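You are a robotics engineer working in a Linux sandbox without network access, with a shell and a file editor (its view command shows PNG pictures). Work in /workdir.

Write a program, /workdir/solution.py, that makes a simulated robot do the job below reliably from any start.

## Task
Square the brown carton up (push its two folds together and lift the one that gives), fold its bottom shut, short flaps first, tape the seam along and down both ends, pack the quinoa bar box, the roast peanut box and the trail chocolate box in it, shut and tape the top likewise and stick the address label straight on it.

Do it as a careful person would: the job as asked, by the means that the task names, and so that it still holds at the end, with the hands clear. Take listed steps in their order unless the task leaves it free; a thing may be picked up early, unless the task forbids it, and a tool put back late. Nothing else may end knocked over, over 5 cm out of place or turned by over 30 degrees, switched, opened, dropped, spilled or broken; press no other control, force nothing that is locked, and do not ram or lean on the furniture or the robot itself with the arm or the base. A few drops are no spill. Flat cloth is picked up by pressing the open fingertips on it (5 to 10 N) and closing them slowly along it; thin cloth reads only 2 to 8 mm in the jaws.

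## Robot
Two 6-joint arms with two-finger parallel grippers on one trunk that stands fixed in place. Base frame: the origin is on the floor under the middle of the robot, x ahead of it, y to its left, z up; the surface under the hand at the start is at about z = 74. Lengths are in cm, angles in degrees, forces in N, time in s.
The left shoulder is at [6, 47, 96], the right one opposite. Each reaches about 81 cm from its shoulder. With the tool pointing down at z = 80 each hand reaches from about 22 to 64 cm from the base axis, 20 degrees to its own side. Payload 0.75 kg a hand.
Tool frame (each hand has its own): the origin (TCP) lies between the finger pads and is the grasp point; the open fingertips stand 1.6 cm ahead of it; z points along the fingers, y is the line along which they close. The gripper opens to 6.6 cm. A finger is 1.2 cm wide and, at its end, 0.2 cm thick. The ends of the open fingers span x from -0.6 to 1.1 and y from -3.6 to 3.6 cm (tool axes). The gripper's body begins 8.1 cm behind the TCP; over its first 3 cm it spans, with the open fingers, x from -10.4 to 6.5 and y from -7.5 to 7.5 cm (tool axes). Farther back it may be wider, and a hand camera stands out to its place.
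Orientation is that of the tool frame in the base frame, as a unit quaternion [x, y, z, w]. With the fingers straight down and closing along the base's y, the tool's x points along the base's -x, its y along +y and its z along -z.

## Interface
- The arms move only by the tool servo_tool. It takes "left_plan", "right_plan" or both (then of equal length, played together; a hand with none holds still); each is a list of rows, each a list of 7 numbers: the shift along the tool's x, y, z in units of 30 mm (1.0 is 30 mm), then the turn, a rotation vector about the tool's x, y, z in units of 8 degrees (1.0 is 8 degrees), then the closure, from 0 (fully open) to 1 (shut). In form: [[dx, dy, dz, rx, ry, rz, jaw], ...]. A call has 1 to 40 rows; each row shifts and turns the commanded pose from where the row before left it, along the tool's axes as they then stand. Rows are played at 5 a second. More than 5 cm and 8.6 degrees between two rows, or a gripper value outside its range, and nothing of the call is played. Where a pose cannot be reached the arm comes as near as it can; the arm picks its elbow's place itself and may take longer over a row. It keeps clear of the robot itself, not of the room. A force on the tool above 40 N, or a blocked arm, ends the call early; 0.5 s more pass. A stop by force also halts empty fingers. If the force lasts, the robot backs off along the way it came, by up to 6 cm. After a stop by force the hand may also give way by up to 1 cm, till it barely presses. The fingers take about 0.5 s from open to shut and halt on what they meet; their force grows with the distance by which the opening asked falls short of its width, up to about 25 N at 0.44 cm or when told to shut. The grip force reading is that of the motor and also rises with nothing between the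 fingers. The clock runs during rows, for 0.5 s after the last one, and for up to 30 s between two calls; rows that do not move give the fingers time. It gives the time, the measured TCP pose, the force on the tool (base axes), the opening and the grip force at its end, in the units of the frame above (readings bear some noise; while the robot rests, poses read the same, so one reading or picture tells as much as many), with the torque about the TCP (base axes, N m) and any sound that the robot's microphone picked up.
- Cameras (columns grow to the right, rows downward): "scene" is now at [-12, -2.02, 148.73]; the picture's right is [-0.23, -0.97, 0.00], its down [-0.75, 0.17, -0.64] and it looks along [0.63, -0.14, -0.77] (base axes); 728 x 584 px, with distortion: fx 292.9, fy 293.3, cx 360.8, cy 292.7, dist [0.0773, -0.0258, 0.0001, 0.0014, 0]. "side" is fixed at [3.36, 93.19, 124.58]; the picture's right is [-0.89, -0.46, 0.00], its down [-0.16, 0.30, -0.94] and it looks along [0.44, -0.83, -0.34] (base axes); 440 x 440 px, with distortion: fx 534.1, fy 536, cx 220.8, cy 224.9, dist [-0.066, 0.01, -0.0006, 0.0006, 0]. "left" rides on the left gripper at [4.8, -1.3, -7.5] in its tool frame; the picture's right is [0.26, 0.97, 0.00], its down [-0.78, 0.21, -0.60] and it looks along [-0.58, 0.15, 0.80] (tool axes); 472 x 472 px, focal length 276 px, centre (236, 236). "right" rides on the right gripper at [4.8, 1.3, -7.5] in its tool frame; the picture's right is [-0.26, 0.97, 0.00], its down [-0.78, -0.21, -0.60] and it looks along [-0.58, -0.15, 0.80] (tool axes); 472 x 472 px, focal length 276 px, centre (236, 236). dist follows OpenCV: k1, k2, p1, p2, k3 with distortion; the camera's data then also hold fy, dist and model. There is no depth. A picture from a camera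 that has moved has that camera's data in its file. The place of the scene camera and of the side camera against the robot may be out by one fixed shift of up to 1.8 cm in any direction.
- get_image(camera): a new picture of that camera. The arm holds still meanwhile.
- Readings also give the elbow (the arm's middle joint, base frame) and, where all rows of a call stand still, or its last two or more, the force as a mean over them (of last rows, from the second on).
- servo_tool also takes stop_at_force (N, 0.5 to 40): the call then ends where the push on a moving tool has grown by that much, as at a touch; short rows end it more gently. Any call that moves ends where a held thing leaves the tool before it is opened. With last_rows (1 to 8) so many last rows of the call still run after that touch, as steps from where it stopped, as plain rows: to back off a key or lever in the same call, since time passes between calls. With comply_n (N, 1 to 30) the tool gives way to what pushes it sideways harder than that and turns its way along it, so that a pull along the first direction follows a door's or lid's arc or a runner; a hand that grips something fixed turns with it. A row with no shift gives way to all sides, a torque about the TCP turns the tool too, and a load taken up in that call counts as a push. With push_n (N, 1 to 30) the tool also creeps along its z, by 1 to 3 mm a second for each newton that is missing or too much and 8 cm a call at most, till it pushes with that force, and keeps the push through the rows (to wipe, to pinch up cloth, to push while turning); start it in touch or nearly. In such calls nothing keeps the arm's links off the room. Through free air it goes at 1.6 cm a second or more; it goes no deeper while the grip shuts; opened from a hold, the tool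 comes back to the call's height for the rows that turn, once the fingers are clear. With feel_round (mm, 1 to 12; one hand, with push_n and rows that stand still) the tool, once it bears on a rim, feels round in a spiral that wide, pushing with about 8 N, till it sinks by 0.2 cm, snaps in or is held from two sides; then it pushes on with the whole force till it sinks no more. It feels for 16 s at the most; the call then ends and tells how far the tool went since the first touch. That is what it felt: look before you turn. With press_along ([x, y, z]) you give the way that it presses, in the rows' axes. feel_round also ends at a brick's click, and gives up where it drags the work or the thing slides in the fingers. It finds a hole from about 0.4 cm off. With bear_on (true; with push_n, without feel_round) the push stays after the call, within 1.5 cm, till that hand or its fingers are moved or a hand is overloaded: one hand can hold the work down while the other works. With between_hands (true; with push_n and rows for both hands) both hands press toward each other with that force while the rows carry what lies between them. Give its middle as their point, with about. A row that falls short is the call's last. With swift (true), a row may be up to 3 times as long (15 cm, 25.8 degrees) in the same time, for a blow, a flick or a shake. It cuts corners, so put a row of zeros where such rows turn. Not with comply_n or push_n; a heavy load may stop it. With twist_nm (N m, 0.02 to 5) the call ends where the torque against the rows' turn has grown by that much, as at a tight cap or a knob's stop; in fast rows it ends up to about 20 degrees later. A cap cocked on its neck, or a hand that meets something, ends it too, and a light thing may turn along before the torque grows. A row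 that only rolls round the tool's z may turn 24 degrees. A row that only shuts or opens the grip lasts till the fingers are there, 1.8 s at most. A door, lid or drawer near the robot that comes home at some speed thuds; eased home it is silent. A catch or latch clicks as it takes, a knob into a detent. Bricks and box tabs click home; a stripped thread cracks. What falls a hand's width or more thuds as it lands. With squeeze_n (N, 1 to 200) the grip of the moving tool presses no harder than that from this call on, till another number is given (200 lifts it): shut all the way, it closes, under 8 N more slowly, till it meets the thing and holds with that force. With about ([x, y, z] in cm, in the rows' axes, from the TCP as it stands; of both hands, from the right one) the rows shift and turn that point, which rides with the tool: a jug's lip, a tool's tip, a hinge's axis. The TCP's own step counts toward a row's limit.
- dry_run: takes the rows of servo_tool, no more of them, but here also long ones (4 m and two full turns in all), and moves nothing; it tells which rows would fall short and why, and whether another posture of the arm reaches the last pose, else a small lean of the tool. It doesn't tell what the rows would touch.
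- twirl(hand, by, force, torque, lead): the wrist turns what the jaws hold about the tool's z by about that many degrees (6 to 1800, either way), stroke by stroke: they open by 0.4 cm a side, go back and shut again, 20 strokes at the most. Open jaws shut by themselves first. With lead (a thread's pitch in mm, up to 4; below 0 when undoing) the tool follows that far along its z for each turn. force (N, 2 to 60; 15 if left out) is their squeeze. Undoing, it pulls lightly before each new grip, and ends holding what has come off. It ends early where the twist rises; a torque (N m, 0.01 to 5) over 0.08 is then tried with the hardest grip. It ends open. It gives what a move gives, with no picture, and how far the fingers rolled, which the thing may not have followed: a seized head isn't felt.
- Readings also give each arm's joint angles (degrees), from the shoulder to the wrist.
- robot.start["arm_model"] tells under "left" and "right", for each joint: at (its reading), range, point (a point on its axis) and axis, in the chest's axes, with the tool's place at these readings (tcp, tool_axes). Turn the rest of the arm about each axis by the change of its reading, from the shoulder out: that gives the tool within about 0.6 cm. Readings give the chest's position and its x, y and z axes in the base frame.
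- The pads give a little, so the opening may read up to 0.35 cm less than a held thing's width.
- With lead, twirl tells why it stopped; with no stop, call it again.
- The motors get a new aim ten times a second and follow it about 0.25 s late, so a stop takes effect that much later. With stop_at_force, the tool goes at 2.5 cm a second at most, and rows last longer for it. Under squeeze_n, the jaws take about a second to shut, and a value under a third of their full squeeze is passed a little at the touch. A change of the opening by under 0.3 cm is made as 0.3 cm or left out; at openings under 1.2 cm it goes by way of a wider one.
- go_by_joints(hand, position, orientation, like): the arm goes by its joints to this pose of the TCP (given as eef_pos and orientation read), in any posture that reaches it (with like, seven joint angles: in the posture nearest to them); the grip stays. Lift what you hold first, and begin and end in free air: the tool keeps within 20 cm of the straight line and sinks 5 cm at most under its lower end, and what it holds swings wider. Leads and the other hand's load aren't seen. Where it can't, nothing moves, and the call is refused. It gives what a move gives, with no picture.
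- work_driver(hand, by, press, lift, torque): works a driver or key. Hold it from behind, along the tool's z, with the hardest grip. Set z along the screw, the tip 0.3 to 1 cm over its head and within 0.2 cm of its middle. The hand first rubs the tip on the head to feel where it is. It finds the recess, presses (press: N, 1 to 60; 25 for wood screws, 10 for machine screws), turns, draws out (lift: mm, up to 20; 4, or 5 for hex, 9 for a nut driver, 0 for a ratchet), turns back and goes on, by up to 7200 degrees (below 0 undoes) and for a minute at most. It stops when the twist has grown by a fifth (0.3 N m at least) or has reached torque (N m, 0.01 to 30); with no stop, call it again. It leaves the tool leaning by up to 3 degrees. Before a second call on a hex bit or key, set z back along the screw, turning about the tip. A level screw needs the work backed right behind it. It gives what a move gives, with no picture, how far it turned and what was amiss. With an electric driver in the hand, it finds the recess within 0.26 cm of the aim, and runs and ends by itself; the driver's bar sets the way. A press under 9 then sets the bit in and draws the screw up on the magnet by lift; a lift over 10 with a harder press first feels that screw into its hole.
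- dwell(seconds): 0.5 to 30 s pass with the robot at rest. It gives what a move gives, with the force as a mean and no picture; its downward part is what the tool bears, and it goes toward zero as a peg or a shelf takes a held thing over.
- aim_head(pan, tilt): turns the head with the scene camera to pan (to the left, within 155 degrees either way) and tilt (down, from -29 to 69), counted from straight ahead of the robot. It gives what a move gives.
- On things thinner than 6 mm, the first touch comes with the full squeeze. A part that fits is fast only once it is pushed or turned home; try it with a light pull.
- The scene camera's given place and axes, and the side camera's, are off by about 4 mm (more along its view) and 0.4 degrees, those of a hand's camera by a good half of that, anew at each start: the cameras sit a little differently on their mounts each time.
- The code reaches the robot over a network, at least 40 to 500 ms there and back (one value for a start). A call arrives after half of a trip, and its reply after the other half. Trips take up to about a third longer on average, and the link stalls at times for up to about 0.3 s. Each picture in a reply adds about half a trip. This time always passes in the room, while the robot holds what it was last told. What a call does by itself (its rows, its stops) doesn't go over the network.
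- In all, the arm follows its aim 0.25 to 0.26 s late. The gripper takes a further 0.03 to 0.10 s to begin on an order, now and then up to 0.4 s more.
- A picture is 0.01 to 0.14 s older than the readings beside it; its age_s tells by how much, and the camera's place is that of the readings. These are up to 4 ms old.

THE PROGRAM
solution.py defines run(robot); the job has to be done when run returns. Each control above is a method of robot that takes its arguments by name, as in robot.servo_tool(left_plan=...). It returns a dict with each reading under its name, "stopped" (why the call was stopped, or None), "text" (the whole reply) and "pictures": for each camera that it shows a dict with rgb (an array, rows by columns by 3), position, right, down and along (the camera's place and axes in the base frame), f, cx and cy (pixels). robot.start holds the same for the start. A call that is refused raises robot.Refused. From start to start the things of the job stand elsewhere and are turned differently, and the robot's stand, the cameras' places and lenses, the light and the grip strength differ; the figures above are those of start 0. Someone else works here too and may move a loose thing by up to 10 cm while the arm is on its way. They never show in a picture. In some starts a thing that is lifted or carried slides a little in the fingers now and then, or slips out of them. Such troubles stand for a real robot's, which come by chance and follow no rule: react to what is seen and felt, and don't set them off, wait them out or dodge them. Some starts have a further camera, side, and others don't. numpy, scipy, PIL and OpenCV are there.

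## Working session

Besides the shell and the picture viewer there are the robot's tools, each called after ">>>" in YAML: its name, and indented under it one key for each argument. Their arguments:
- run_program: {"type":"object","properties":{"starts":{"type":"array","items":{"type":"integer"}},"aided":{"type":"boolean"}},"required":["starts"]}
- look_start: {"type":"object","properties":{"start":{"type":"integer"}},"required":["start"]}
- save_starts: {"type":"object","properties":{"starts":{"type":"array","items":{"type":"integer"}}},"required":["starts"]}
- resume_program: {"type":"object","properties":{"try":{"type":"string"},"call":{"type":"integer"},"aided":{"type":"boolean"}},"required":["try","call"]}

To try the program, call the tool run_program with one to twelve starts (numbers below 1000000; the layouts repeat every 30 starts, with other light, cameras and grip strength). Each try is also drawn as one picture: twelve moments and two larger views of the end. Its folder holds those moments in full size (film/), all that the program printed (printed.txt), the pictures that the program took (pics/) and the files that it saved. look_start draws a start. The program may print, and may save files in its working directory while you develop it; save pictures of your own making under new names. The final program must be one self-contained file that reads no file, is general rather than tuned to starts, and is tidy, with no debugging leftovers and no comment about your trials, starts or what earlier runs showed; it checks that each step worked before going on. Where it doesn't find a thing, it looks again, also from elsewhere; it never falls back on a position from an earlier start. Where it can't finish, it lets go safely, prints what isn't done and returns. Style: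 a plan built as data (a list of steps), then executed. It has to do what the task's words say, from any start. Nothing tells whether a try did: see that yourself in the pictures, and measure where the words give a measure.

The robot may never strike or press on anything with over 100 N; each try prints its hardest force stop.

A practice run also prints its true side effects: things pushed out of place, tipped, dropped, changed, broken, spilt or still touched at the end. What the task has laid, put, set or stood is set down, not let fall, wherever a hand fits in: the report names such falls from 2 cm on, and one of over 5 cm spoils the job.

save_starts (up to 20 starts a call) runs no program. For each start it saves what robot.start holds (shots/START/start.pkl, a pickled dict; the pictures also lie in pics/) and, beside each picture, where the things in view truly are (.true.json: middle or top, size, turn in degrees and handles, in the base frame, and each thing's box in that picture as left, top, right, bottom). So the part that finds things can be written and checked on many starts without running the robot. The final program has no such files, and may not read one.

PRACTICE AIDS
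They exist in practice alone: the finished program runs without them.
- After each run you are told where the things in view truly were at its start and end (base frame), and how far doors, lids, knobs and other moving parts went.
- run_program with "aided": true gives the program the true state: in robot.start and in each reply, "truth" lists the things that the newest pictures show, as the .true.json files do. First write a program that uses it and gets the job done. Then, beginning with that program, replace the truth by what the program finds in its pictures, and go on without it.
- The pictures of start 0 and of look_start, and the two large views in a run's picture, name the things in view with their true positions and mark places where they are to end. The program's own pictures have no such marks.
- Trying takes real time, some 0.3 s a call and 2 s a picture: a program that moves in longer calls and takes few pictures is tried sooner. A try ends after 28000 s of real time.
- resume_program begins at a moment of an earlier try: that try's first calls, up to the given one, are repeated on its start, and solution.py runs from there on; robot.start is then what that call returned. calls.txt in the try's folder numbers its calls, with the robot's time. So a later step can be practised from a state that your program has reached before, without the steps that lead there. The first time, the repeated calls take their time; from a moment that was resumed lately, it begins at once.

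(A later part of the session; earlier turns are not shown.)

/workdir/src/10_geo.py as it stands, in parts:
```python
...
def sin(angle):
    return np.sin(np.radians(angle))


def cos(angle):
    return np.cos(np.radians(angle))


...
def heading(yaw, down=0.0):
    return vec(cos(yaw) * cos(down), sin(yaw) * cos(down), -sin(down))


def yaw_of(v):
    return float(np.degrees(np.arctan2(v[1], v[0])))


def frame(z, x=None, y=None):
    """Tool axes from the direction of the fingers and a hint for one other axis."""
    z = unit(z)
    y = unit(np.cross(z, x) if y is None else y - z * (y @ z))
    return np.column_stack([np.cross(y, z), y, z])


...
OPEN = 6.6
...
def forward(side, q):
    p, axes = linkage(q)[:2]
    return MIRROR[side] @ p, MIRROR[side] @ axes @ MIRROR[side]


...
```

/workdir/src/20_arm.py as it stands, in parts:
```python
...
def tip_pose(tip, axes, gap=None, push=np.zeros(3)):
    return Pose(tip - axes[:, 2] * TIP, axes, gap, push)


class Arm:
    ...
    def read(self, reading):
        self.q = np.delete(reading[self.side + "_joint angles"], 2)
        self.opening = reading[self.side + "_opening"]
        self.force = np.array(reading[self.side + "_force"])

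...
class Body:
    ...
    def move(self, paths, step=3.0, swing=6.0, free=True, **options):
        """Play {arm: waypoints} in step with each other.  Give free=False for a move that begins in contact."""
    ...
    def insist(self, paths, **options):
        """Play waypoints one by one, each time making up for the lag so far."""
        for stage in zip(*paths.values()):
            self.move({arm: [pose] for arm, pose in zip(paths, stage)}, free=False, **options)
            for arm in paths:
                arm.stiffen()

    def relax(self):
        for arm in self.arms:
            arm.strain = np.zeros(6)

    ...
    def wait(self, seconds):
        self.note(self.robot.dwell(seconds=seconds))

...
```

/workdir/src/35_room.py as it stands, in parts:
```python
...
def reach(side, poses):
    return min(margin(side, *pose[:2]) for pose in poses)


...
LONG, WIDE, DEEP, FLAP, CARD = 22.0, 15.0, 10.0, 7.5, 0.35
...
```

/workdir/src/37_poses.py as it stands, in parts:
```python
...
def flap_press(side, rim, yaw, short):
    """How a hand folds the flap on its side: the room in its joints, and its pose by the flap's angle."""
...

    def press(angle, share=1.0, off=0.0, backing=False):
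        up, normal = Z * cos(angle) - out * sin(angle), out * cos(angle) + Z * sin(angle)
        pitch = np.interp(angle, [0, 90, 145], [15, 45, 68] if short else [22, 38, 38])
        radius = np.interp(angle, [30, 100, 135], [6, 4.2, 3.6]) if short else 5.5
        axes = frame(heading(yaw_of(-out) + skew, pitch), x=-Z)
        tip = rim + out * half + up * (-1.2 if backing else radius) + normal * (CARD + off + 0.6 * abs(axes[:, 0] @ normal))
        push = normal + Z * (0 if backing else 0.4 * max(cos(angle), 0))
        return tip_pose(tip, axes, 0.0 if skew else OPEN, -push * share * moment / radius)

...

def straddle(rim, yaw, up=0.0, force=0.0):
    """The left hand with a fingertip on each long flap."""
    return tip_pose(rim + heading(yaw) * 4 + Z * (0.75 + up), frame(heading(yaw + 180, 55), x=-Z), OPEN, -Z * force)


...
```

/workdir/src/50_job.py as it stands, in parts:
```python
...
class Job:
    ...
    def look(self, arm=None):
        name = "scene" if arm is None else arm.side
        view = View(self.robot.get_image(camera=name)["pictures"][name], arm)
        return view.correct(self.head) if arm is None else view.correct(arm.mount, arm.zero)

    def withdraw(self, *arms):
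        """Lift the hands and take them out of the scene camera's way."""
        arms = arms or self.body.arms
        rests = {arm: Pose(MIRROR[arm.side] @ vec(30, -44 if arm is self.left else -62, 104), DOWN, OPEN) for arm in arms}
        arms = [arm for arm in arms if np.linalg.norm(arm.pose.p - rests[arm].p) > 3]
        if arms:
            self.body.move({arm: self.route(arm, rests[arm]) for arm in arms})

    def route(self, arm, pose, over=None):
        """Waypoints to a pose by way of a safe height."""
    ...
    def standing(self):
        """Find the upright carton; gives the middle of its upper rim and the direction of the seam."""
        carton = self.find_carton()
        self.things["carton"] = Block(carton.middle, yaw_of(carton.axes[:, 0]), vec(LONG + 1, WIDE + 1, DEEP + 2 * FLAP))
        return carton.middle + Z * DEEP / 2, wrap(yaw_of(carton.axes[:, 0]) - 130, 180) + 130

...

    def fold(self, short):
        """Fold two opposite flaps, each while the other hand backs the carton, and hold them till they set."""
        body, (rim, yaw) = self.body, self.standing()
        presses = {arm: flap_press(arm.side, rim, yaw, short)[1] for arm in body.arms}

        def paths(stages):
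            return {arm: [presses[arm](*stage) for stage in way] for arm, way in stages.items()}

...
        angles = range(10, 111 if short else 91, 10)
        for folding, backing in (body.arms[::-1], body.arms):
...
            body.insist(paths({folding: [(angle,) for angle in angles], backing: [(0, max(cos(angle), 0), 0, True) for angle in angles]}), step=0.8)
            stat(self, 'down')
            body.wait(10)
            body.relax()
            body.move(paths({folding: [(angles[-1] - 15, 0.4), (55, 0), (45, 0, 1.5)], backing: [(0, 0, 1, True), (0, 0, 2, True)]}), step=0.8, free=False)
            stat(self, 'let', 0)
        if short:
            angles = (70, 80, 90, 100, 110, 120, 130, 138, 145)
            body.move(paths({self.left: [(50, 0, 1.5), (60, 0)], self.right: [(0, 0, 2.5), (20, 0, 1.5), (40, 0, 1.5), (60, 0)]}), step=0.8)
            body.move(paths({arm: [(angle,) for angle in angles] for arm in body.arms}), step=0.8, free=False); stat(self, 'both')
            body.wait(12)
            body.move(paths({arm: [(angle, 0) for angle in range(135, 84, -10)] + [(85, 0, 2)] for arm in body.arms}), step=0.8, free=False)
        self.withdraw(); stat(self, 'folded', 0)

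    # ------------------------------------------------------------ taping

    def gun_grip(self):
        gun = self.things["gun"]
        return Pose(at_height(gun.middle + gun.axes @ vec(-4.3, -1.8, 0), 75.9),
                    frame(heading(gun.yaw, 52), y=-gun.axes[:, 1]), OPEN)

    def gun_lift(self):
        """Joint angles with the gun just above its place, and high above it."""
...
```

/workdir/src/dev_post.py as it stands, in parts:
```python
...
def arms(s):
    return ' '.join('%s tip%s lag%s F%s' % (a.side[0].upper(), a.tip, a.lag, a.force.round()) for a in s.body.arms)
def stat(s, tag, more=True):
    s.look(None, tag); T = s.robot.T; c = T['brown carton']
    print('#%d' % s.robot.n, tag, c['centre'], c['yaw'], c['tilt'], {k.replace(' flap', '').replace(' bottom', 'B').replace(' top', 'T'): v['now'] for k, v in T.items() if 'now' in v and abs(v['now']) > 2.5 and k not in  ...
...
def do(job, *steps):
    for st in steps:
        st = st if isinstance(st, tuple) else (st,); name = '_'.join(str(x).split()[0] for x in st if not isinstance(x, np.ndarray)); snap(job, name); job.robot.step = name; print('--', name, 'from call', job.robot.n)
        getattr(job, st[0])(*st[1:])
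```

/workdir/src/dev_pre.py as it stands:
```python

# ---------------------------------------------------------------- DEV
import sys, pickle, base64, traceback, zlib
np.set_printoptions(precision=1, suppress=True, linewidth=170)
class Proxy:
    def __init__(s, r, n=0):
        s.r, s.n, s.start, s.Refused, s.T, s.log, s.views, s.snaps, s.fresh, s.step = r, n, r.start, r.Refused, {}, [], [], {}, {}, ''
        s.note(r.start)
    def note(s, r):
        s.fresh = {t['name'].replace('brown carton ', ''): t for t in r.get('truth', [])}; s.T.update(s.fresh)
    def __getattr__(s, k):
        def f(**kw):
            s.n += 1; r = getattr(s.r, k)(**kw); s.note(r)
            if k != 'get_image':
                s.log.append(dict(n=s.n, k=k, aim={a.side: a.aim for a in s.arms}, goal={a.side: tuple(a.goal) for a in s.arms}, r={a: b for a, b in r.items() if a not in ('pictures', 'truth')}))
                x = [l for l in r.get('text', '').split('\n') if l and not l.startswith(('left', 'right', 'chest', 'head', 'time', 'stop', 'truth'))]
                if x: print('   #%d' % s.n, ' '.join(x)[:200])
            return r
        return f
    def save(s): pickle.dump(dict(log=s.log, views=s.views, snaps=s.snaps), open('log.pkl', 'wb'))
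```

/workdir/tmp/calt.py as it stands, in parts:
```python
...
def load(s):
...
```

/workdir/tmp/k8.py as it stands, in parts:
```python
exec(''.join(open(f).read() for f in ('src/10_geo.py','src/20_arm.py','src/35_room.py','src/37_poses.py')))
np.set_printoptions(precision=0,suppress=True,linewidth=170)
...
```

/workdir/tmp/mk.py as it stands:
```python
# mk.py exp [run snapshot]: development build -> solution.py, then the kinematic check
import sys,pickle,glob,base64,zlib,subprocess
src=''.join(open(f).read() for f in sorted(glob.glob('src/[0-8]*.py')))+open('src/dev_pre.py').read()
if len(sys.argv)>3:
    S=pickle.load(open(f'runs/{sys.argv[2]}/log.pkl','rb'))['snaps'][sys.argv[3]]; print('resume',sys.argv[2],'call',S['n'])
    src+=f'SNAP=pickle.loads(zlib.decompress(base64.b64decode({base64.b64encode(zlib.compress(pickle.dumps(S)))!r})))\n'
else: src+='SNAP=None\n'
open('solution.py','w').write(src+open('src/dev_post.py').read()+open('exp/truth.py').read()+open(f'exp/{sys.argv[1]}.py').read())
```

>>> resume_program:
  try: "028_start3"
  call: 138
  aided: true

```text
start 3: the program ran to its end; ended at 423 s after 62 calls; force stops 0; side effects: parcel is still touched; parcel back is still touched; parcel front bottom is still touched; picture: runs/044_start3/film.png
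truly, at the start (base frame, cm): brown carton middle [51.4, -16.3, 74.2], turned -88.0 degrees; quinoa bar box middle [41.2, 2.2, 75.9], turned -38.0 degrees; brown carton inside top [46.9, -16.4, 81.8], turned -88.0 degrees; roast peanut box middle [41.7, 12.8, 76.0], turned -13.0 degrees; trail chocolate box middle [53.0, 5.4, 75.5], turned -83.0 degrees; address label middle [62.7, 4.5, 81.5], turned -84.0 degrees; brown carton back wall middle [51.9, -31.2, 75.1], turned to 178.0 degrees (shut 90.0, open 0.0); brown carton back bottom flap middle [43.0, -31.5, 75.1], turned to 0.0 degrees (shut 90.0, open 0.0); brown carton right bottom flap middle [43.5, -35.0, 74.4], turned to -0.0 degrees (shut 90.0, open 0.0); brown carton back top flap middle [60.7, -31.0, 75.1], turned to 0.0 degrees (shut 90.0, open 0.0); red tape gun middle [51.3, -49.6, 76.9], turned 15.0 degrees; brown carton front bottom flap middle [42.5, -16.5, 74.2], turned to 0.0 degrees (shut 90.0, open 0.0); brown carton left wall middle [51.3, -12.8, 74.8], turned to 2.0 degrees (shut 90.0, open 0.0); brown carton left bottom flap middle [42.8, -13.0, 74.8], turned to 0.0 degrees (shut 90.0, open 0.0); brown carton front top flap middle [60.3, -16.0, 74.2], turned to 0.0 degrees (shut 90.0, open 0.0); brown carton left top flap middle [59.8, -12.5, 74.8], turned to 0.0 degrees (shut 90.0, open 0.0)
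truly, at the end (base frame, cm): brown carton middle [40.1, -14.8, 87.9], turned -47.0 degrees; quinoa bar box middle [46.2, 27.0, 75.9], turned -90.0 degrees; brown carton inside top [46.0, -9.3, 91.7], turned -47.0 degrees; roast peanut box middle [36.9, 26.8, 76.0], turned -90.0 degrees; trail chocolate box middle [56.0, 27.2, 75.5], turned -90.0 degrees; address label middle [62.7, 4.5, 81.5], turned -84.0 degrees; brown carton front bottom flap middle [40.8, -14.2, 96.8], turned to 1.5 degrees (shut 90.0, open 0.0); brown carton back bottom flap middle [52.3, -4.3, 95.5], turned to 0.0 degrees (shut 90.0, open 0.0); brown carton back wall middle [51.8, -4.9, 86.6], turned to 92.6 degrees (shut 90.0, open 0.0); brown carton left bottom flap middle [41.1, -4.3, 92.0], turned to 88.4 degrees (shut 90.0, open 0.0); brown carton right bottom flap middle [51.4, -14.8, 92.0], turned to 88.7 degrees (shut 90.0, open 0.0); brown carton left wall middle [38.3, -1.7, 87.3], turned to 87.4 degrees (shut 90.0, open 0.0); brown carton back top flap middle [51.1, -5.4, 77.8], turned to 1.2 degrees (shut 90.0, open 0.0); brown carton front top flap middle [39.6, -15.3, 79.1], turned to 1.0 degrees (shut 90.0, open 0.0); brown carton left top flap middle [37.8, -2.2, 78.8], turned to -0.0 degrees (shut 90.0, open 0.0); label feeder middle [65.3, 4.8, 77.7], turned -84.0 degrees
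truly, parts that move: brown carton back wall turns from 90 (shut) to 0 (open) degrees: 178 at the start, 89.5 to 178 on the way, 92.6 at the end; brown carton back bottom flap turns from 90 (shut) to 0 (open) degrees: 0 at the start, -1.3 to 0 on the way, 0 at the end; brown carton right bottom flap turns from 90 (shut) to 0 (open) degrees: -0 at the start, -0 to 146.8 on the way, 88.7 at the end; brown carton back top flap turns from 90 (shut) to 0 (open) degrees: 0 at the start, 0 to 11.6 on the way, 1.2 at the end; brown carton front bottom flap turns from 90 (shut) to 0 (open) degrees: 0 at the start, -2.1 to 3.2 on the way, 1.5 at the end; brown carton left wall turns from 90 (shut) to 0 (open) degrees: 2 at the start, 2 to 90.5 on the way, 87.4 at the end; brown carton left bottom flap turns from 90 (shut) to 0 (open) degrees: 0 at the start, -0.1 to 146.2 on the way, 88.4 at the end; brown carton front top flap turns from 90 (shut) to 0 (open) degrees: 0 at the start, 0 to 1.5 on the way, 1 at the end
-- fold_True from call 138
#153 down [36.1, -9.5, 86.8] -87.0 90 {'rightB': 110.8, 'left wall': 89.2} L tip[43.7  2.3 90.1] lag[-0.  -0.1  0.3] F[-0.  0. -2.] R tip[ 44.2 -16.4  90.9] lag[-0.   0.2  0.1] F[-3.  0.  4.]
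#156 let [36.1, -9.3, 86.6] -87.0 90 {'rightB': 66.4, 'left wall': 89.0} 
#169 down [35.6, -9.3, 86.9] -85.0 90 {'rightB': 66.2, 'left wall': 87.4, 'leftB': 110.7} L tip[43.9 -2.3 90.9] lag[-0.1 -0.1  0.1] F[-2.  1.  4.] R tip[ 44.5 -21.   90.3] lag[-0.1  0.1  0.1] F[ 2.  0. -2.]
#172 let [35.7, -9.5, 86.6] -85.0 90 {'rightB': 66.2, 'left wall': 87.4, 'leftB': 66.1} 
#175 both [35.8, -9.4, 86.6] -85.0 90 {'rightB': 146.7, 'left wall': 87.3, 'leftB': 146.2} L tip[44.3 -1.  89.4] lag[-0.5 -0.2 -0.2] F[-4.  2.  2.] R tip[ 44.7 -17.8  89.4] lag[-0.4  0.4 -0.2] F[-3.  0.  4.]
#179 folded [35.8, -9.4, 86.6] -85.0 90 {'rightB': 93.5, 'left wall': 87.4, 'leftB': 92.9} 
-- swing_136 from call 179
#184 pinched [35.6, -9.4, 86.7] -85.0 90 {'rightB': 89.0, 'left wall': 87.4, 'leftB': 88.6} L tip[ 29.8  44.  102.7] lag[ 0.2  0.  -0.3] F[ 3. -0.  2.] R tip[35.7 -9.8 94. ] lag[0.  0.  0.4] F[-2. -2. -1.]
0.27
#189 swung [35.8, -17.9, 86.6] -44.0 90 {'rightB': 88.8, 'left wall': 87.4, 'leftB': 88.4} 
-- fold_False from call 189
>> #200 Trouble('the move was stopped: stopped in row 2 (left hand): the arm was blocked; the commanded pose is now the measured one') [('fold', 778), ('insist', 246), ('move', 241)] raise Trouble("the move was stopped: " + reply["stopped"]) L tip[51.6 -3.7 90.9] lag[0. 0. 0.] F[ 4. -2.  0.] R tip[ 39.7 -14.3  92.9] lag[0. 0. 0.] F[-1.  0.  0.]
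end at call 200
```

```bash
cd /workdir && python3 - <<'E'
import pickle,numpy as np
exec(open('src/10_geo.py').read())
np.set_printoptions(precision=1,suppress=True,linewidth=200)
L=pickle.load(open('runs/044_start3/log.pkl','rb'))
S=L['snaps']['end']
for e in L['log']:
    if e['n']>=190:
        o=[]
        for i,h in enumerate(('left','right')):
            q=np.delete(e['r'][h+'_joint angles'],2)+S['arms'][i]['zero']; p,R=forward(h,q); g=e['goal'][h]
            o+=[h[0],p+R[:,2]*1.6,'lag',g[0]-p,'F',np.round(e['r'][h+'_force']),'q',q.round()]
        print(e['n'],*o)
E
ls runs/044_start3/film
```

```text
191 l [49.1 -4.6 97.1] lag [-0.1 -0.  -0. ] F [ 1. -1.  2.] q [ 35.  50.  51.  71.  62. -91.] r [ 33.5 -20.6  97.1] lag [0.2 0.  0. ] F [ 0. -0.  2.] q [  27.  -13.  149.  118.   37. -139.]
192 l [47.  -6.8 90.2] lag [-0.1  0.   0.2] F [ 6. -4. -2.] q [  38.   54.   57.   77.   57. -101.] r [ 35.9 -18.5  97.1] lag [-0.1  0.1  0. ] F [-3. -2.  0.] q [  29.   -8.  143.  120.   35. -139.]
193 l [46.4 -7.2 89.9] lag [0.5 0.4 0.5] F [ 9. -1. -3.] q [  38.   54.   57.   77.   57. -101.] r [ 36.8 -17.8  96.9] lag [-0.3  0.1  0.2] F [-6. -5.  1.] q [  30.   -6.  140.  118.   32. -135.]
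194 l [47.2 -6.6 89.8] lag [-0.3 -0.2  0.6] F [ 9.  0. -5.] q [  37.   54.   57.   77.   56. -101.] r [ 37.1 -16.9  96.8] lag [ 0.1 -0.   0.1] F [-6. -7.  2.] q [  31.   -5.  138.  115.   30. -132.]
195 l [47.9 -6.1 89.7] lag [-0.9 -0.8  0.7] F [ 9.  0. -6.] q [  37.   54.   57.   76.   56. -101.] r [ 37.8 -16.3  96.6] lag [ 0.1 -0.  -0. ] F [-8. -7.  3.] q [  32.   -4.  135.  111.   28. -127.]
196 l [48.6 -5.4 89.7] lag [-1.6 -1.4  0.7] F [ 6.  6. -7.] q [  36.   54.   57.   76.   56. -101.] r [ 38.1 -15.8  95.8] lag [0.2 0.1 0.3] F [-10.  -9.   4.] q [  33.   -2.  133.  107.   26. -123.]
197 l [49.3 -4.9 89.6] lag [-2.3 -1.9  0.8] F [12.  6. -9.] q [  35.   54.   57.   76.   56. -101.] r [ 38.7 -15.3  95.5] lag [0.1 0.1 0. ] F [-12. -11.   7.] q [  33.   -1.  131.  103.   24. -120.]
198 l [49.9 -4.5 89.6] lag [-2.9 -2.3  0.8] F [12. 10. -4.] q [  35.   54.   57.   76.   56. -102.] r [ 39.  -14.8  94.9] lag [0.2 0.  0. ] F [-15. -14.   9.] q [  34.    1.  130.  101.   23. -117.]
199 l [50.8 -4.2 90.8] lag [-3.8 -2.7 -0.4] F [12.  8. -5.] q [  34.   53.   57.   76.   56. -101.] r [ 39.1 -14.7  93.2] lag [0.5 0.2 0.9] F [-14. -12.   3.] q [  34.    3.  128.   96.   22. -112.]
200 l [51.6 -3.7 90.9] lag [-4.5 -3.2 -0.5] F [ 4. -2.  0.] q [  33.   53.   56.   76.   56. -102.] r [ 39.7 -14.3  92.9] lag [0.2 0.1 0.4] F [-1.  0.  0.] q [  35.    4.  126.   92.   22. -109.]
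00_294s.png
01_294s.png
02_310s.png
03_314s.png
04_327s.png
05_355s.png
06_363s.png
07_383s.png
08_383s.png
09_393s.png
10_405s.png
11_423s.png
```

View /workdir/runs/044_start3/film.png

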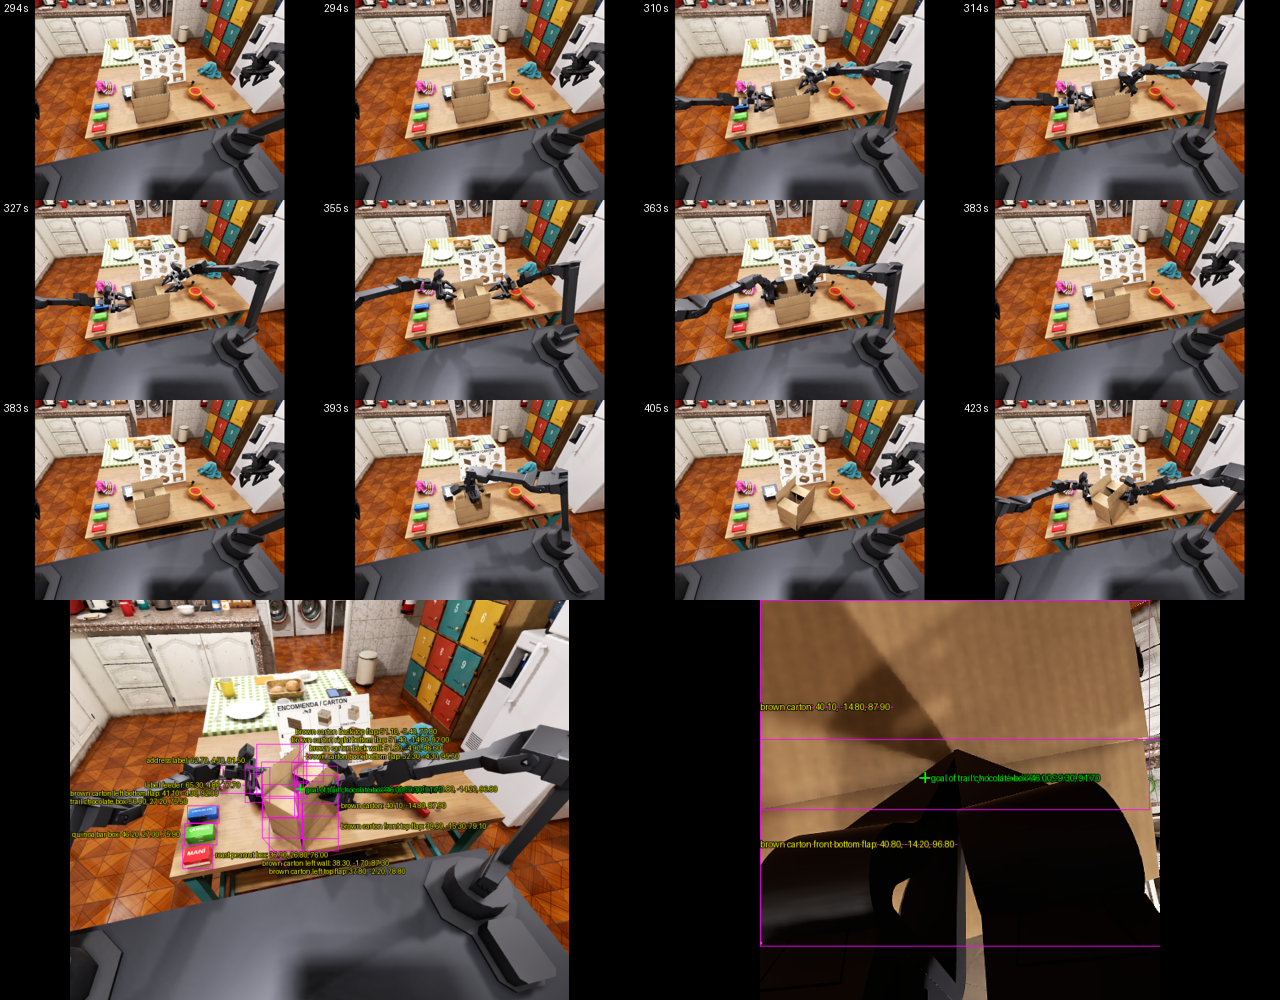

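```bash
cd /workdir && grep -h "folded\|let\|swung" runs/034_start3/printed.txt runs/040_start3/printed.txt | cut -c1-230; ls runs | tr '\n' ' '; python3 - <<'E'
import pickle,numpy as np
L=pickle.load(open('runs/044_start3/log.pkl','rb'))
v=L['views'][-1]; print(v['name'])
for k,t in v['truth'].items():
    if 'flap' in k or 'wall' in k or 'carton' in k: print(k,{a:b for a,b in t.items() if a not in('name','box')})
E
```

```text
#142 folded [36.4, -9.7, 86.6] -88.0 90 {'rightB': 145.8, 'left wall': 91.1, 'leftB': 147.0} L tip[44.4 -0.9 89.5] lag[-0.7 -0.2 -0.3] F[-4.  1.  3.] R tip[ 44.7 -17.7  89.3] lag[-0.4  0.2 -0.1] F[-5.  0.  4.]
#145 let [36.2, -9.7, 86.6] -88.0 90 {'rightB': 88.5, 'left wall': 90.3, 'leftB': 89.1} 
#156 swung [39.0, -19.8, 86.6] -19.0 90 {'rightB': 88.1, 'left wall': 89.9, 'leftB': 88.7} 
#160 folded [39.0, -19.8, 86.6] -18.0 90 {'backB': 90.3, 'rightB': 90.0, 'frontB': 90.3, 'left wall': 88.4, 'leftB': 90.0, 'frontT': 2.6} L tip[ 41.9 -11.   92.7] lag[ 0.2  0.3 -0.2] F[-6.  6.  8.] R tip[ 41.1 -14.3  92.7] lag[-0.
#163 let [39.0, -19.7, 86.6] -18.0 90 {'backB': 53.1, 'rightB': 88.4, 'frontB': 53.1, 'left wall': 88.3, 'leftB': 89.0} 
#156 swung [36.1, -17.9, 86.6] -44.0 90 {'rightB': 88.2, 'left wall': 89.9, 'leftB': 88.8} 
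#160 folded [32.1, -22.6, 86.6] -42.0 90 {'rightB': 88.8, 'frontB': 79.1, 'left wall': 88.8, 'leftB': 89.2} L tip[ 42.6 -10.9  91.1] lag[ 0.2 -0.   1.3] F[ 2. -1.  2.] R tip[ 40.  -13.9  92.2] lag[0.1 0.1 0.2] F[1. 0. 4.]
#163 let [32.1, -22.6, 86.6] -41.0 90 {'rightB': 88.4, 'frontB': 42.9, 'left wall': 88.6, 'leftB': 89.0} 
002_start3 003_start3 004_start3 004_start4 005_start3 006_start3 007_start3 008_start3 009_start3 010_start3 011_start3 012_start3 013_start3 014_start3 015_start3 016_start3 017_start3 018_start3 019_start3 020_start3 021_start0 021_start1 021_start3 022_start3 023_start3 024_start3 025_start3 026_start3 027_start3 028_start3 029_start3 030_start3 031_start3 032_start3 033_start3 034_start3 035_start3 036_start3 037_start3 038_start3 039_start3 040_start3 041_start3 042_start3 043_start3 044_start3 190s.png
brown carton {'centre': [35.8, -17.9, 86.6], 'size': [22.0, 10.1, 0.4], 'yaw': -44.0, 'tilt': 90, 'foot_top_z': [81.6, 91.7]}
front bottom flap {'centre': [35.8, -18.0, 95.5], 'handles': [[33.1, -15.5, 98.5]], 'moves': 'turns', 'axis': [-0.72, 0.69, 0.0], 'pivot': [35.8, -17.9, 91.7], 'now': -1.3, 'shut_open': [90.0, 0.0]}
```

```bash
cd /workdir && python3 - <<'E'
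import pickle,numpy as np
for run in ('034','040','044'):
  L=pickle.load(open(f'runs/{run}_start3/log.pkl','rb'))
  for v in L['views']:
    if v['name'][:3] in ({'034':('156','160'),'040':('160',),'044':('189',)}[run]):
      print(run,v['name'])
      for k,t in v['truth'].items():
        if 'bottom' in k or 'carton' in k: print('  ',k,t['centre'],t.get('pivot'),t.get('handles'),t.get('now'))
E
grep -n "" runs/030_start3/printed.txt runs/031_start3/printed.txt runs/032_start3/printed.txt runs/033_start3/printed.txt | cut -c1-250 | sed 's/runs.//;s/_start3.printed.txt//' | head -50
```

```text
034 156sswung.png
   brown carton [39.0, -19.8, 86.6] None None None
   front bottom flap [39.0, -19.9, 95.5] [39.0, -19.8, 91.7] [[35.6, -18.8, 98.5]] -1.3
034 160sfolded.png
   brown carton [39.0, -19.8, 86.6] None None None
   front bottom flap [40.2, -16.2, 91.7] [39.0, -19.8, 91.7] [[37.7, -12.2, 91.7]] 90.3
   back bottom flap [43.0, -9.0, 91.7] [44.2, -5.3, 91.7] [[45.4, -12.9, 91.7]] 90.3
   left bottom flap [34.6, -10.3, 91.3] [31.0, -9.0, 91.3] [[38.2, -9.1, 91.3]] 90.0
   right bottom flap [48.6, -14.8, 91.3] [52.2, -16.1, 91.3] [[45.0, -16.0, 91.3]] 90.0
040 160sfolded.png
   brown carton [32.1, -22.6, 86.6] None None None
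   back bottom flap [42.4, -11.4, 95.5] [42.5, -11.3, 91.7] [[45.0, -13.8, 98.5]] 1.5
   front bottom flap [34.6, -19.8, 92.4] [32.1, -22.6, 91.7] [[33.8, -15.2, 93.0]] 79.1
   right bottom flap [42.8, -21.8, 91.4] [45.6, -24.4, 91.3] [[39.0, -21.5, 91.5]] 88.8
   left bottom flap [31.7, -12.1, 91.4] [28.9, -9.5, 91.3] [[35.6, -12.4, 91.4]] 89.2
044 189sswung.png
   brown carton [35.8, -17.9, 86.6] None None None
   front bottom flap [35.8, -18.0, 95.5] [35.8, -17.9, 91.7] [[33.1, -15.5, 98.5]] -1.3
030:1:#143 20 [36.3, -9.4, 86.6] -87.0 90 {'rightB': 17.8, 'left wall': 89.3, 'leftB': 17.8} L tip[43.9  0.  97.2] lag[-0.2 -0.1  0.2] F[-3.  6.  1.] R tip[ 44.6 -18.7  97.6] lag[-0.2  0.1 -0.3] F[ 0. -4. -1.]
030:2:#145 45 [36.2, -9.4, 86.6] -87.0 90 {'rightB': 42.0, 'left wall': 89.3, 'leftB': 42.0} L tip[44.  -2.  96.1] lag[-0.2  0.  -0.1] F[-3.  5.  5.] R tip[ 44.5 -16.6  96.5] lag[-0.3 -0.2 -0.5] F[-1. -1.  3.]
030:3:#147 90 [36.1, -9.4, 86.6] -87.0 90 {'rightB': 85.1, 'left wall': 89.3, 'leftB': 91.8} L tip[43.6 -3.1 92.1] lag[0.1 0.3 0.2] F[-4.  3.  4.] R tip[ 44.2 -15.4  92.6] lag[ 0.1 -0.5 -0.2] F[-3.  1.  4.]
030:4:#150 r [36.4, -9.4, 86.6] -87.0 90 {'rightB': 42.4, 'left wall': 89.0, 'leftB': 47.6} 
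030:5:#152 110 [36.3, -9.4, 86.6] -87.0 90 {'rightB': 107.4, 'left wall': 89.0, 'leftB': 114.2} L tip[43.5 -2.8 90.5] lag[0.3 0.2 0.5] F[ 0. -2.  5.] R tip[ 44.4 -16.   91. ] lag[-0.1 -0.  -0. ] F[0. 2. 5.]
030:6:#154 r [36.3, -9.3, 86.6] -87.0 90 {'rightB': 56.4, 'left wall': 88.7, 'leftB': 63.2} 
030:7:#157 end [36.3, -9.3, 86.6] -87.0 90 {'rightB': 56.4, 'left wall': 88.7, 'leftB': 63.2} 
030:8:end at call 157
031:1:#163 120+10 [36.2, -9.3, 86.6] -87.0 90 {'rightB': 122.2, 'left wall': 88.6, 'leftB': 131.1} L tip[43.3 -2.  89.6] lag[0.3 0.1 0.8] F[-4.  1.  2.] R tip[ 44.6 -16.6  90.1] lag[-0.3  0.3  0.3] F[-3.  2.  3.]
031:2:#165 r [36.2, -9.3, 86.6] -87.0 90 {'rightB': 73.1, 'left wall': 89.2, 'leftB': 78.8} 
031:3:#168 120+25 [36.2, -9.3, 86.6] -87.0 90 {'rightB': 122.5, 'left wall': 89.2, 'leftB': 132.1} L tip[43.5 -1.8 89.6] lag[ 0.1 -0.1  0.9] F[-4.  1.  2.] R tip[ 44.6 -16.5  90.2] lag[-0.3  0.2  0.2] F[-3.  0.  3.]
031:4:#170 r [36.2, -9.3, 86.6] -87.0 90 {'rightB': 73.7, 'left wall': 89.2, 'leftB': 79.8} 
031:5:#172 140 [36.2, -9.4, 86.7] -87.0 90 {'rightB': 142.7, 'left wall': 89.6, 'leftB': 142.8} L tip[43.4 -1.4 89.1] lag[0.1 0.2 0.3] F[-4.  0.  2.] R tip[ 44.7 -17.5  89.3] lag[-0.3  0.5  0.1] F[-5.  0.  3.]
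031:6:#175 r [36.1, -9.5, 86.6] -86.0 90 {'rightB': 78.6, 'left wall': 90.4, 'leftB': 82.6} 
031:7:#178 end [36.1, -9.5, 86.6] -86.0 90 {'rightB': 78.6, 'left wall': 90.4, 'leftB': 82.6} 
031:8:end at call 178
032:1:-- swing_160 from call 178
032:2:#183 pinched [35.9, -9.5, 86.6] -86.0 90 {'rightB': 78.6, 'left wall': 90.2, 'leftB': 82.5} L tip[ 29.8  44.1 102.4] lag[ 0.2 -0.1 -0. ] F[ 2. -1.  1.] R tip[36.  -9.6 94.1] lag[-0.   0.1  0.5] F[-0. -0.  1.]
032:3:0.28
032:4:#188 swung [39.0, -20.1, 86.6] -19.0 90 {'rightB': 78.3, 'left wall': 89.9, 'leftB': 82.3} 
032:5:-- fold_False from call 188
032:6:>> #191 Trouble('the move was stopped: stopped in row 18 (left hand): the arm was blocked (hand on something outside); the commanded pose is now the measured one') [('fold', 725), ('play', 721), ('move', 227)] raise Trou
032:7:end at call 191
033:1:-- crease from call 178
033:2:#182 in [36.1, -9.5, 86.6] -86.0 90 {'rightB': 97.8, 'left wall': 90.4, 'leftB': 93.8} L tip[43.   0.5 90. ] lag[ 0.1  0.  -0.3] F[ 1. -1.  3.] R tip[ 44.6 -18.5  89.8] lag[-0.2  0.2 -0.1] F[ 0. -0.  3.]
033:3:>> #183 Trouble('the move was stopped: stopped in row 8 (left hand): the held thing left the tool; the commanded pose is now the measured one') [('crease', 748), ('play', 742), ('move', 227)] raise Trouble("the move was 
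033:4:end at call 183
```

```bash
cd /workdir && cat > exp/f9.py <<'E'
def st2(job, tag):
    job.look(None, tag); T = job.robot.T; c = T['brown carton']
    print(tag, c['centre'], c['yaw'], c['tilt'], [T[k]['now'] for k in ('left wall', 'left bottom flap', 'right bottom flap', 'front bottom flap', 'back bottom flap')], *['%s lag%s F%s' % (a.side[0].upper(), a.lag, a.force.round()) for a in job.body.arms])
def dev(job):
    body, (rim, yaw) = job.body, job.standing(); short = False; st2(job, 's')
    presses = {arm: flap_press(arm.side, rim, yaw, short)[1] for arm in body.arms}
    def paths(stages): return {arm: [presses[arm](*stage) for stage in way] for arm, way in stages.items()}
    body.move({arm: job.route(arm, presses[arm](0, 0, 3)) for arm in body.arms})
    for folding, backing in (body.arms[::-1], body.arms):
        body.move(paths({folding: [(0, 0, 2), (0, 0, 2), (0, 0)], backing: [(0, 0, 2), (0, 0, 2, True), (0, 0, 0, True)]}), step=0.8)
        for angle in range(10, 91, 10):
            body.insist(paths({folding: [(angle,)], backing: [(0, max(cos(angle), 0), 0, True)]}), step=0.8)
            if angle in (10, 20, 30, 50, 90): st2(job, 'a%d' % angle)
        body.wait(10); body.relax()
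        body.move(paths({folding: [(75, 0.4), (55, 0), (45, 0, 1.5)], backing: [(0, 0, 1, True), (0, 0, 2, True)]}), step=0.8, free=False)
    job.withdraw(); st2(job, 'e')
E
python3 tmp/mk.py f9 040_start3 fold_False && python3 tmp/fake.py
```

```text
resume 040_start3 call 156
kinematics ok
```

>>> resume_program:
  try: "040_start3"
  call: 156
  aided: true

```text
start 3: the program ran to its end; ended at 365 s after 15 calls; force stops 0; side effects: parcel is still touched; parcel front bottom is still touched; picture: runs/045_start3/film.png
truly, at the start (base frame, cm): brown carton middle [51.4, -16.3, 74.2], turned -88.0 degrees; quinoa bar box middle [41.2, 2.2, 75.9], turned -38.0 degrees; brown carton inside top [46.9, -16.4, 81.8], turned -88.0 degrees; roast peanut box middle [41.7, 12.8, 76.0], turned -13.0 degrees; trail chocolate box middle [53.0, 5.4, 75.5], turned -83.0 degrees; address label middle [62.7, 4.5, 81.5], turned -84.0 degrees; brown carton back wall middle [51.9, -31.2, 75.1], turned to 178.0 degrees (shut 90.0, open 0.0); brown carton back bottom flap middle [43.0, -31.5, 75.1], turned to 0.0 degrees (shut 90.0, open 0.0); brown carton right bottom flap middle [43.5, -35.0, 74.4], turned to -0.0 degrees (shut 90.0, open 0.0); brown carton back top flap middle [60.7, -31.0, 75.1], turned to 0.0 degrees (shut 90.0, open 0.0); red tape gun middle [51.3, -49.6, 76.9], turned 15.0 degrees; brown carton front bottom flap middle [42.5, -16.5, 74.2], turned to 0.0 degrees (shut 90.0, open 0.0); brown carton left wall middle [51.3, -12.8, 74.8], turned to 2.0 degrees (shut 90.0, open 0.0); brown carton left bottom flap middle [42.8, -13.0, 74.8], turned to 0.0 degrees (shut 90.0, open 0.0); brown carton front top flap middle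 [60.3, -16.0, 74.2], turned to 0.0 degrees (shut 90.0, open 0.0); brown carton left top flap middle [59.8, -12.5, 74.8], turned to 0.0 degrees (shut 90.0, open 0.0)
truly, at the end (base frame, cm): brown carton middle [39.1, -14.6, 89.4], turned -48.0 degrees; quinoa bar box middle [46.2, 27.0, 75.9], turned -90.0 degrees; brown carton inside top [45.3, -8.9, 92.3], turned -48.0 degrees; roast peanut box middle [36.9, 26.8, 76.0], turned -90.0 degrees; trail chocolate box middle [56.0, 27.2, 75.5], turned -90.0 degrees; address label middle [62.7, 4.5, 81.5], turned -84.0 degrees; brown carton front bottom flap middle [40.4, -13.3, 98.1], turned to 1.5 degrees (shut 90.0, open 0.0); brown carton back bottom flap middle [51.9, -3.7, 95.1], turned to 0.3 degrees (shut 90.0, open 0.0); brown carton back wall middle [50.6, -4.9, 86.4], turned to 92.6 degrees (shut 90.0, open 0.0); brown carton left bottom flap middle [40.5, -3.7, 92.6], turned to 88.7 degrees (shut 90.0, open 0.0); brown carton right bottom flap middle [50.6, -14.4, 92.6], turned to 88.1 degrees (shut 90.0, open 0.0); brown carton left wall middle [37.3, -1.4, 87.9], turned to 87.4 degrees (shut 90.0, open 0.0); brown carton front top flap middle [37.8, -15.7, 80.7], turned to 1.0 degrees (shut 90.0, open 0.0); brown carton right wall middle [52.4, -18.0, 87.9], turned to 87.4 degrees (shut 90.0, open 0.0); brown carton left top flap middle [36.1, -2.6, 79.6], turned to -0.0 degrees (shut 90.0, open 0.0); label feeder middle [65.3, 4.8, 77.7], turned -84.0 degrees
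truly, parts that move: brown carton back wall turns from 90 (shut) to 0 (open) degrees: 178 at the start, 89.7 to 178 on the way, 92.6 at the end; brown carton back bottom flap turns from 90 (shut) to 0 (open) degrees: 0 at the start, 0 to 0.3 on the way, 0.3 at the end; brown carton right bottom flap turns from 90 (shut) to 0 (open) degrees: -0 at the start, -0 to 88.5 on the way, 88.1 at the end; brown carton back top flap turns from 90 (shut) to 0 (open) degrees: 0 at the start, 0 to 0.3 on the way, 0.1 at the end; brown carton front bottom flap turns from 90 (shut) to 0 (open) degrees: 0 at the start, -1.9 to 4.2 on the way, 1.5 at the end; brown carton left wall turns from 90 (shut) to 0 (open) degrees: 2 at the start, 2 to 90.3 on the way, 87.4 at the end; brown carton left bottom flap turns from 90 (shut) to 0 (open) degrees: 0 at the start, 0 to 89.1 on the way, 88.7 at the end; brown carton front top flap turns from 90 (shut) to 0 (open) degrees: 0 at the start, 0 to 1 on the way, 1 at the end
s [36.1, -17.9, 86.6] -44.0 90 [89.9, 88.8, 88.2, -1.3, 0.3] L lag[ 0.2 -0.2 -0.1] F[3. 0. 1.] R lag[-0.1 -0.1  0.2] F[-3.  2. -1.]
a10 [35.9, -19.2, 90.8] -42.0 108 [88.3, 88.8, 88.2, 4.2, 0.3] L lag[0.5 0.3 0.1] F[ 8. -1. -3.] R lag[0.  0.1 0.3] F[-5. -5.  2.]
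a20 [36.2, -18.1, 91.1] -43.0 110 [87.4, 88.8, 88.2, 4.0, 0.3] L lag[-0.3 -0.3  0.3] F[ 8. -0. -4.] R lag[-0. -0. -0.] F[-7. -5.  2.]
a30 [36.7, -17.3, 91.0] -44.0 110 [87.4, 88.8, 88.2, 4.0, 0.3] L lag[-1.  -0.9  0.4] F[ 8.  3. -5.] R lag[ 0.2 -0.1  0.1] F[-8. -7.  2.]
a50 [38.2, -16.2, 90.8] -45.0 109 [87.4, 88.7, 88.1, 1.7, 0.3] L lag[-2.5 -2.   0.5] F[ 7. 11. -7.] R lag[0.  0.1 0. ] F[-12. -12.   6.]
>> #171 Trouble('the move was stopped: stopped in row 2 (left hand): the arm was blocked; the commanded pose is now the measured one') [('move', 241)] raise Trouble("the move was stopped: " + reply["stopped"]) L tip[51.  -3.7 90.2] lag[0. 0. 0.] F[ 3. -3.  0.] R tip[ 39.4 -14.   94.3] lag[0. 0. 0.] F[1. 1. 0.]
end at call 171
```

```bash
cd /workdir && python3 - <<'E'
p='src/37_poses.py'; s=open(p).read()
a=s.index("    def press(angle"); b=s.index("def straddle")
s=s[:a]+'''    def press(angle, share=1.0, off=0.0, radius=None):
        up, normal = Z * cos(angle) - out * sin(angle), out * cos(angle) + Z * sin(angle)
        pitch = np.interp(angle, [0, 90, 145], [15, 45, 68] if short else [22, 38, 38])
        lever = np.interp(angle, [30, 100, 135], [6, 4.2, 3.6] if short else [6, 5.3, 5.3])
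        axes = frame(heading(yaw_of(-out) + skew, pitch), x=-Z)
        tip = rim + out * half + up * (radius or lever) + normal * (CARD + off + 0.6 * abs(axes[:, 0] @ normal))
        push = normal + Z * (0 if radius else 0.3 * max(cos(angle), 0))
        return tip_pose(tip, axes, 0.0 if skew else OPEN, -push * share * moment / lever)

    for skew in (0,) if short else (0, 15, 25, 35, 45):
        room = reach(side, [press(0, 0, 3), press(0, 0, 0, 2), press(45), press(90)] + [press(145)] * short)
        if room > 6:
            break
    return room, press


'''+s[b:]
open(p,'w').write(s)
p='src/50_job.py'; s=open(p).read()
a=s.index("    def fold(self, short):"); b=s.index("    # ------------------------------------------------------------ taping")
s=s[:a]+'''    def fold(self, short):
        """Break the creases of two opposite flaps, each against the other hand, then hold both folded till they set."""
        body, left, right = self.body, self.left, self.right
        rim, yaw = self.standing()
        presses = {arm: flap_press(arm.side, rim, yaw, short)[1] for arm in body.arms}

        def paths(stages):
            return {arm: [presses[arm](*stage) for stage in way] for arm, way in stages.items()}

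        body.move({arm: self.route(arm, presses[arm](0, 0, 3)) for arm in body.arms})
        broken, rest, last = (110, 60, 145) if short else (50, 22, 90)
        angles = range(10, broken + 1, 10)
        for folding, backing, lean, radius in ((right, left, 0, 3.0), (left, right, *((0, -0.8) if short else (28, 3.2)))):
            body.move(paths({folding: [(0, 0, 2), (0, 0, 2), (0, 0)],
                             backing: [(0, 0, 2), (lean, 0, 2, radius), (lean, 0, 0, radius)]}), step=0.8)
            body.insist(paths({folding: [(angle,) for angle in angles],
                               backing: [(lean, max(cos(angle), 0) / cos(lean), 0, radius) for angle in angles]}), step=0.8)
            stat(self, 'down')
            body.wait(10 if short else 3)
            body.relax()
            body.move(paths({folding: [(broken - 12, 0.4), (rest, 0), (rest, 0, 2)],
                             backing: [(lean, 0.2, 0, radius), (lean, 0, 0, radius), (lean, 0, 2, radius)]}), step=0.8, free=False)
            stat(self, 'let', 0)
        body.move(paths({left: [(rest, 0, 2)] * 3 + [(rest, 0)], right: [(0, 0, 2.5), (rest / 2, 0, 2), (rest, 0, 2), (rest, 0)]}), step=0.8)
        angles = np.linspace(rest, last, 9)[1:]
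        body.insist(paths({arm: [(angle, min(1, (angle - rest) / 25)) for angle in angles] for arm in body.arms}), step=0.8); stat(self, 'both')
        body.wait(12)
        body.relax()
        body.move(paths({arm: [(last - back, 0) for back in range(10, 51, 10)] + [(last - 55, 0, 2)] for arm in body.arms}), step=0.8, free=False)
        self.withdraw(); stat(self, 'folded', 0)

'''+s[b:]
open(p,'w').write(s)
E
cat > exp/f9.py <<'E'
def dev(job):
    do(job, ('fold', False), 'take_gun')
E
python3 tmp/mk.py f9 044_start3 fold_False && python3 tmp/fake.py
```

```text
resume 044_start3 call 189
kinematics ok
```

>>> resume_program:
  try: "044_start3"
  call: 189
  aided: true

```text
start 3: the program ran to its end; ended at 488 s after 42 calls; force stops 0; side effects: parcel gun is still touched; picture: runs/046_start3/film.png
truly, at the start (base frame, cm): brown carton middle [51.4, -16.3, 74.2], turned -88.0 degrees; quinoa bar box middle [41.2, 2.2, 75.9], turned -38.0 degrees; brown carton inside top [46.9, -16.4, 81.8], turned -88.0 degrees; roast peanut box middle [41.7, 12.8, 76.0], turned -13.0 degrees; trail chocolate box middle [53.0, 5.4, 75.5], turned -83.0 degrees; address label middle [62.7, 4.5, 81.5], turned -84.0 degrees; brown carton back wall middle [51.9, -31.2, 75.1], turned to 178.0 degrees (shut 90.0, open 0.0); brown carton back bottom flap middle [43.0, -31.5, 75.1], turned to 0.0 degrees (shut 90.0, open 0.0); brown carton right bottom flap middle [43.5, -35.0, 74.4], turned to -0.0 degrees (shut 90.0, open 0.0); brown carton back top flap middle [60.7, -31.0, 75.1], turned to 0.0 degrees (shut 90.0, open 0.0); red tape gun middle [51.3, -49.6, 76.9], turned 15.0 degrees; brown carton front bottom flap middle [42.5, -16.5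, 74.2], turned to 0.0 degrees (shut 90.0, open 0.0); brown carton left wall middle [51.3, -12.8, 74.8], turned to 2.0 degrees (shut 90.0, open 0.0); brown carton left bottom flap middle [42.8, -13.0, 74.8], turned to 0.0 degrees (shut 90.0, open 0.0); brown carton front top flap middle [60.3, -16.0, 74.2], turned to 0.0 degrees (shut 90.0, open 0.0); brown carton left top flap middle [59.8, -12.5, 74.8], turned to 0.0 degrees (shut 90.0, open 0.0)
truly, at the end (base frame, cm): brown carton middle [36.0, -17.7, 86.6], turned -42.0 degrees; quinoa bar box middle [46.2, 27.0, 75.9], turned -90.0 degrees; roast peanut box middle [36.9, 26.8, 76.0], turned -90.0 degrees; trail chocolate box middle [56.0, 27.2, 75.5], turned -90.0 degrees; address label middle [62.7, 4.5, 81.5], turned -84.0 degrees; red tape gun middle [52.9, -52.5, 110.3], turned 15.0 degrees; brown carton right bottom flap middle [47.0, -17.0, 91.4], turned to 89.0 degrees (shut 90.0, open 0.0); brown carton front bottom flap middle [38.1, -15.4, 94.0], turned to 53.1 degrees (shut 90.0, open 0.0)
truly, parts that move: brown carton back wall turns from 90 (shut) to 0 (open) degrees: 178 at the start, 89.5 to 178 on the way, 92.4 at the end; brown carton back bottom flap turns from 90 (shut) to 0 (open) degrees: 0 at the start, -1.3 to 90.3 on the way, 53.2 at the end; brown carton right bottom flap turns from 90 (shut) to 0 (open) degrees: -0 at the start, -0 to 146.8 on the way, 89 at the end; brown carton back top flap turns from 90 (shut) to 0 (open) degrees: 0 at the start, -1 to 2.7 on the way, 0.3 at the end; brown carton front bottom flap turns from 90 (shut) to 0 (open) degrees: 0 at the start, -2.1 to 90.3 on the way, 53.1 at the end; brown carton left wall turns from 90 (shut) to 0 (open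) degrees: 2 at the start, 2 to 90.5 on the way, 87.6 at the end; brown carton left bottom flap turns from 90 (shut) to 0 (open) degrees: 0 at the start, -0.1 to 146.2 on the way, 88.7 at the end; brown carton front top flap turns from 90 (shut) to 0 (open) degrees: 0 at the start, 0 to 4.1 on the way, 2.1 at the end
-- fold_False from call 189
#198 down [36.7, -17.0, 86.6] -44.0 90 {'backB': 6.9, 'rightB': 88.8, 'backT': 2.7, 'frontB': 40.5, 'left wall': 87.4, 'leftB': 88.5} L tip[47.7 -6.5 95.2] lag[-0.7 -0.3 -0.6] F[10.  1. -1.] R tip[ 39.2 -15.   96.2] lag[-0.2 -0.1 -0.4] F[-6. -6.  6.]
#201 let [36.4, -17.2, 86.6] -44.0 90 {'rightB': 88.8, 'frontB': 20.8, 'left wall': 87.4, 'leftB': 88.5} 
#208 down [35.9, -17.8, 86.6] -43.0 90 {'backB': 46.6, 'rightB': 88.8, 'frontB': 28.4, 'left wall': 87.4, 'leftB': 88.5} L tip[44.4 -9.8 95.9] lag[-0.6 -0.4 -0.2] F[ 0. 12.  2.] R tip[ 37.  -17.3  94.4] lag[-0.1  0.1  0.2] F[-2. -3. -2.]
#211 let [36.1, -17.5, 86.6] -42.0 90 {'backB': 28.1, 'rightB': 88.9, 'frontB': 20.8, 'left wall': 87.4, 'leftB': 88.5} 
#221 both [36.0, -17.7, 86.6] -42.0 90 {'backB': 90.3, 'rightB': 90.0, 'frontB': 90.3, 'left wall': 87.9, 'leftB': 90.0, 'frontT': 2.8} L tip[ 42.8 -11.3  92.7] lag[-0.   0.2 -0.2] F[-5.  5.  5.] R tip[ 39.9 -14.2  92.6] lag[-0.   0.  -0.2] F[-2. -2.  8.]
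#225 folded [36.0, -17.7, 86.6] -42.0 90 {'backB': 53.2, 'rightB': 89.0, 'frontB': 53.1, 'left wall': 87.6, 'leftB': 88.7} 
-- take_gun from call 225
#231 gun [36.0, -17.7, 86.6] -42.0 90 {'backB': 53.2, 'rightB': 89.0, 'frontB': 53.1, 'left wall': 87.6, 'leftB': 88.7} L tip[ 30.   44.1 102.5] lag[ 0.1 -0.1 -0.1] F[ 3. -1.  1.] R tip[ 51.3 -55.7 108. ] lag[0.1 0.1 0.1] F[ 1. -0. -6.]
2.19 {'name': 'red tape gun', 'centre': [52.9, -52.5, 110.3], 'size': [30.7, 12.5, 5.8], 'yaw': 15.0, 'tilt': 31, 'foot_top_z': [99.8, 120.8], 'handles': [[44.8, -56.4, 107.3]]}
end at call 231
```

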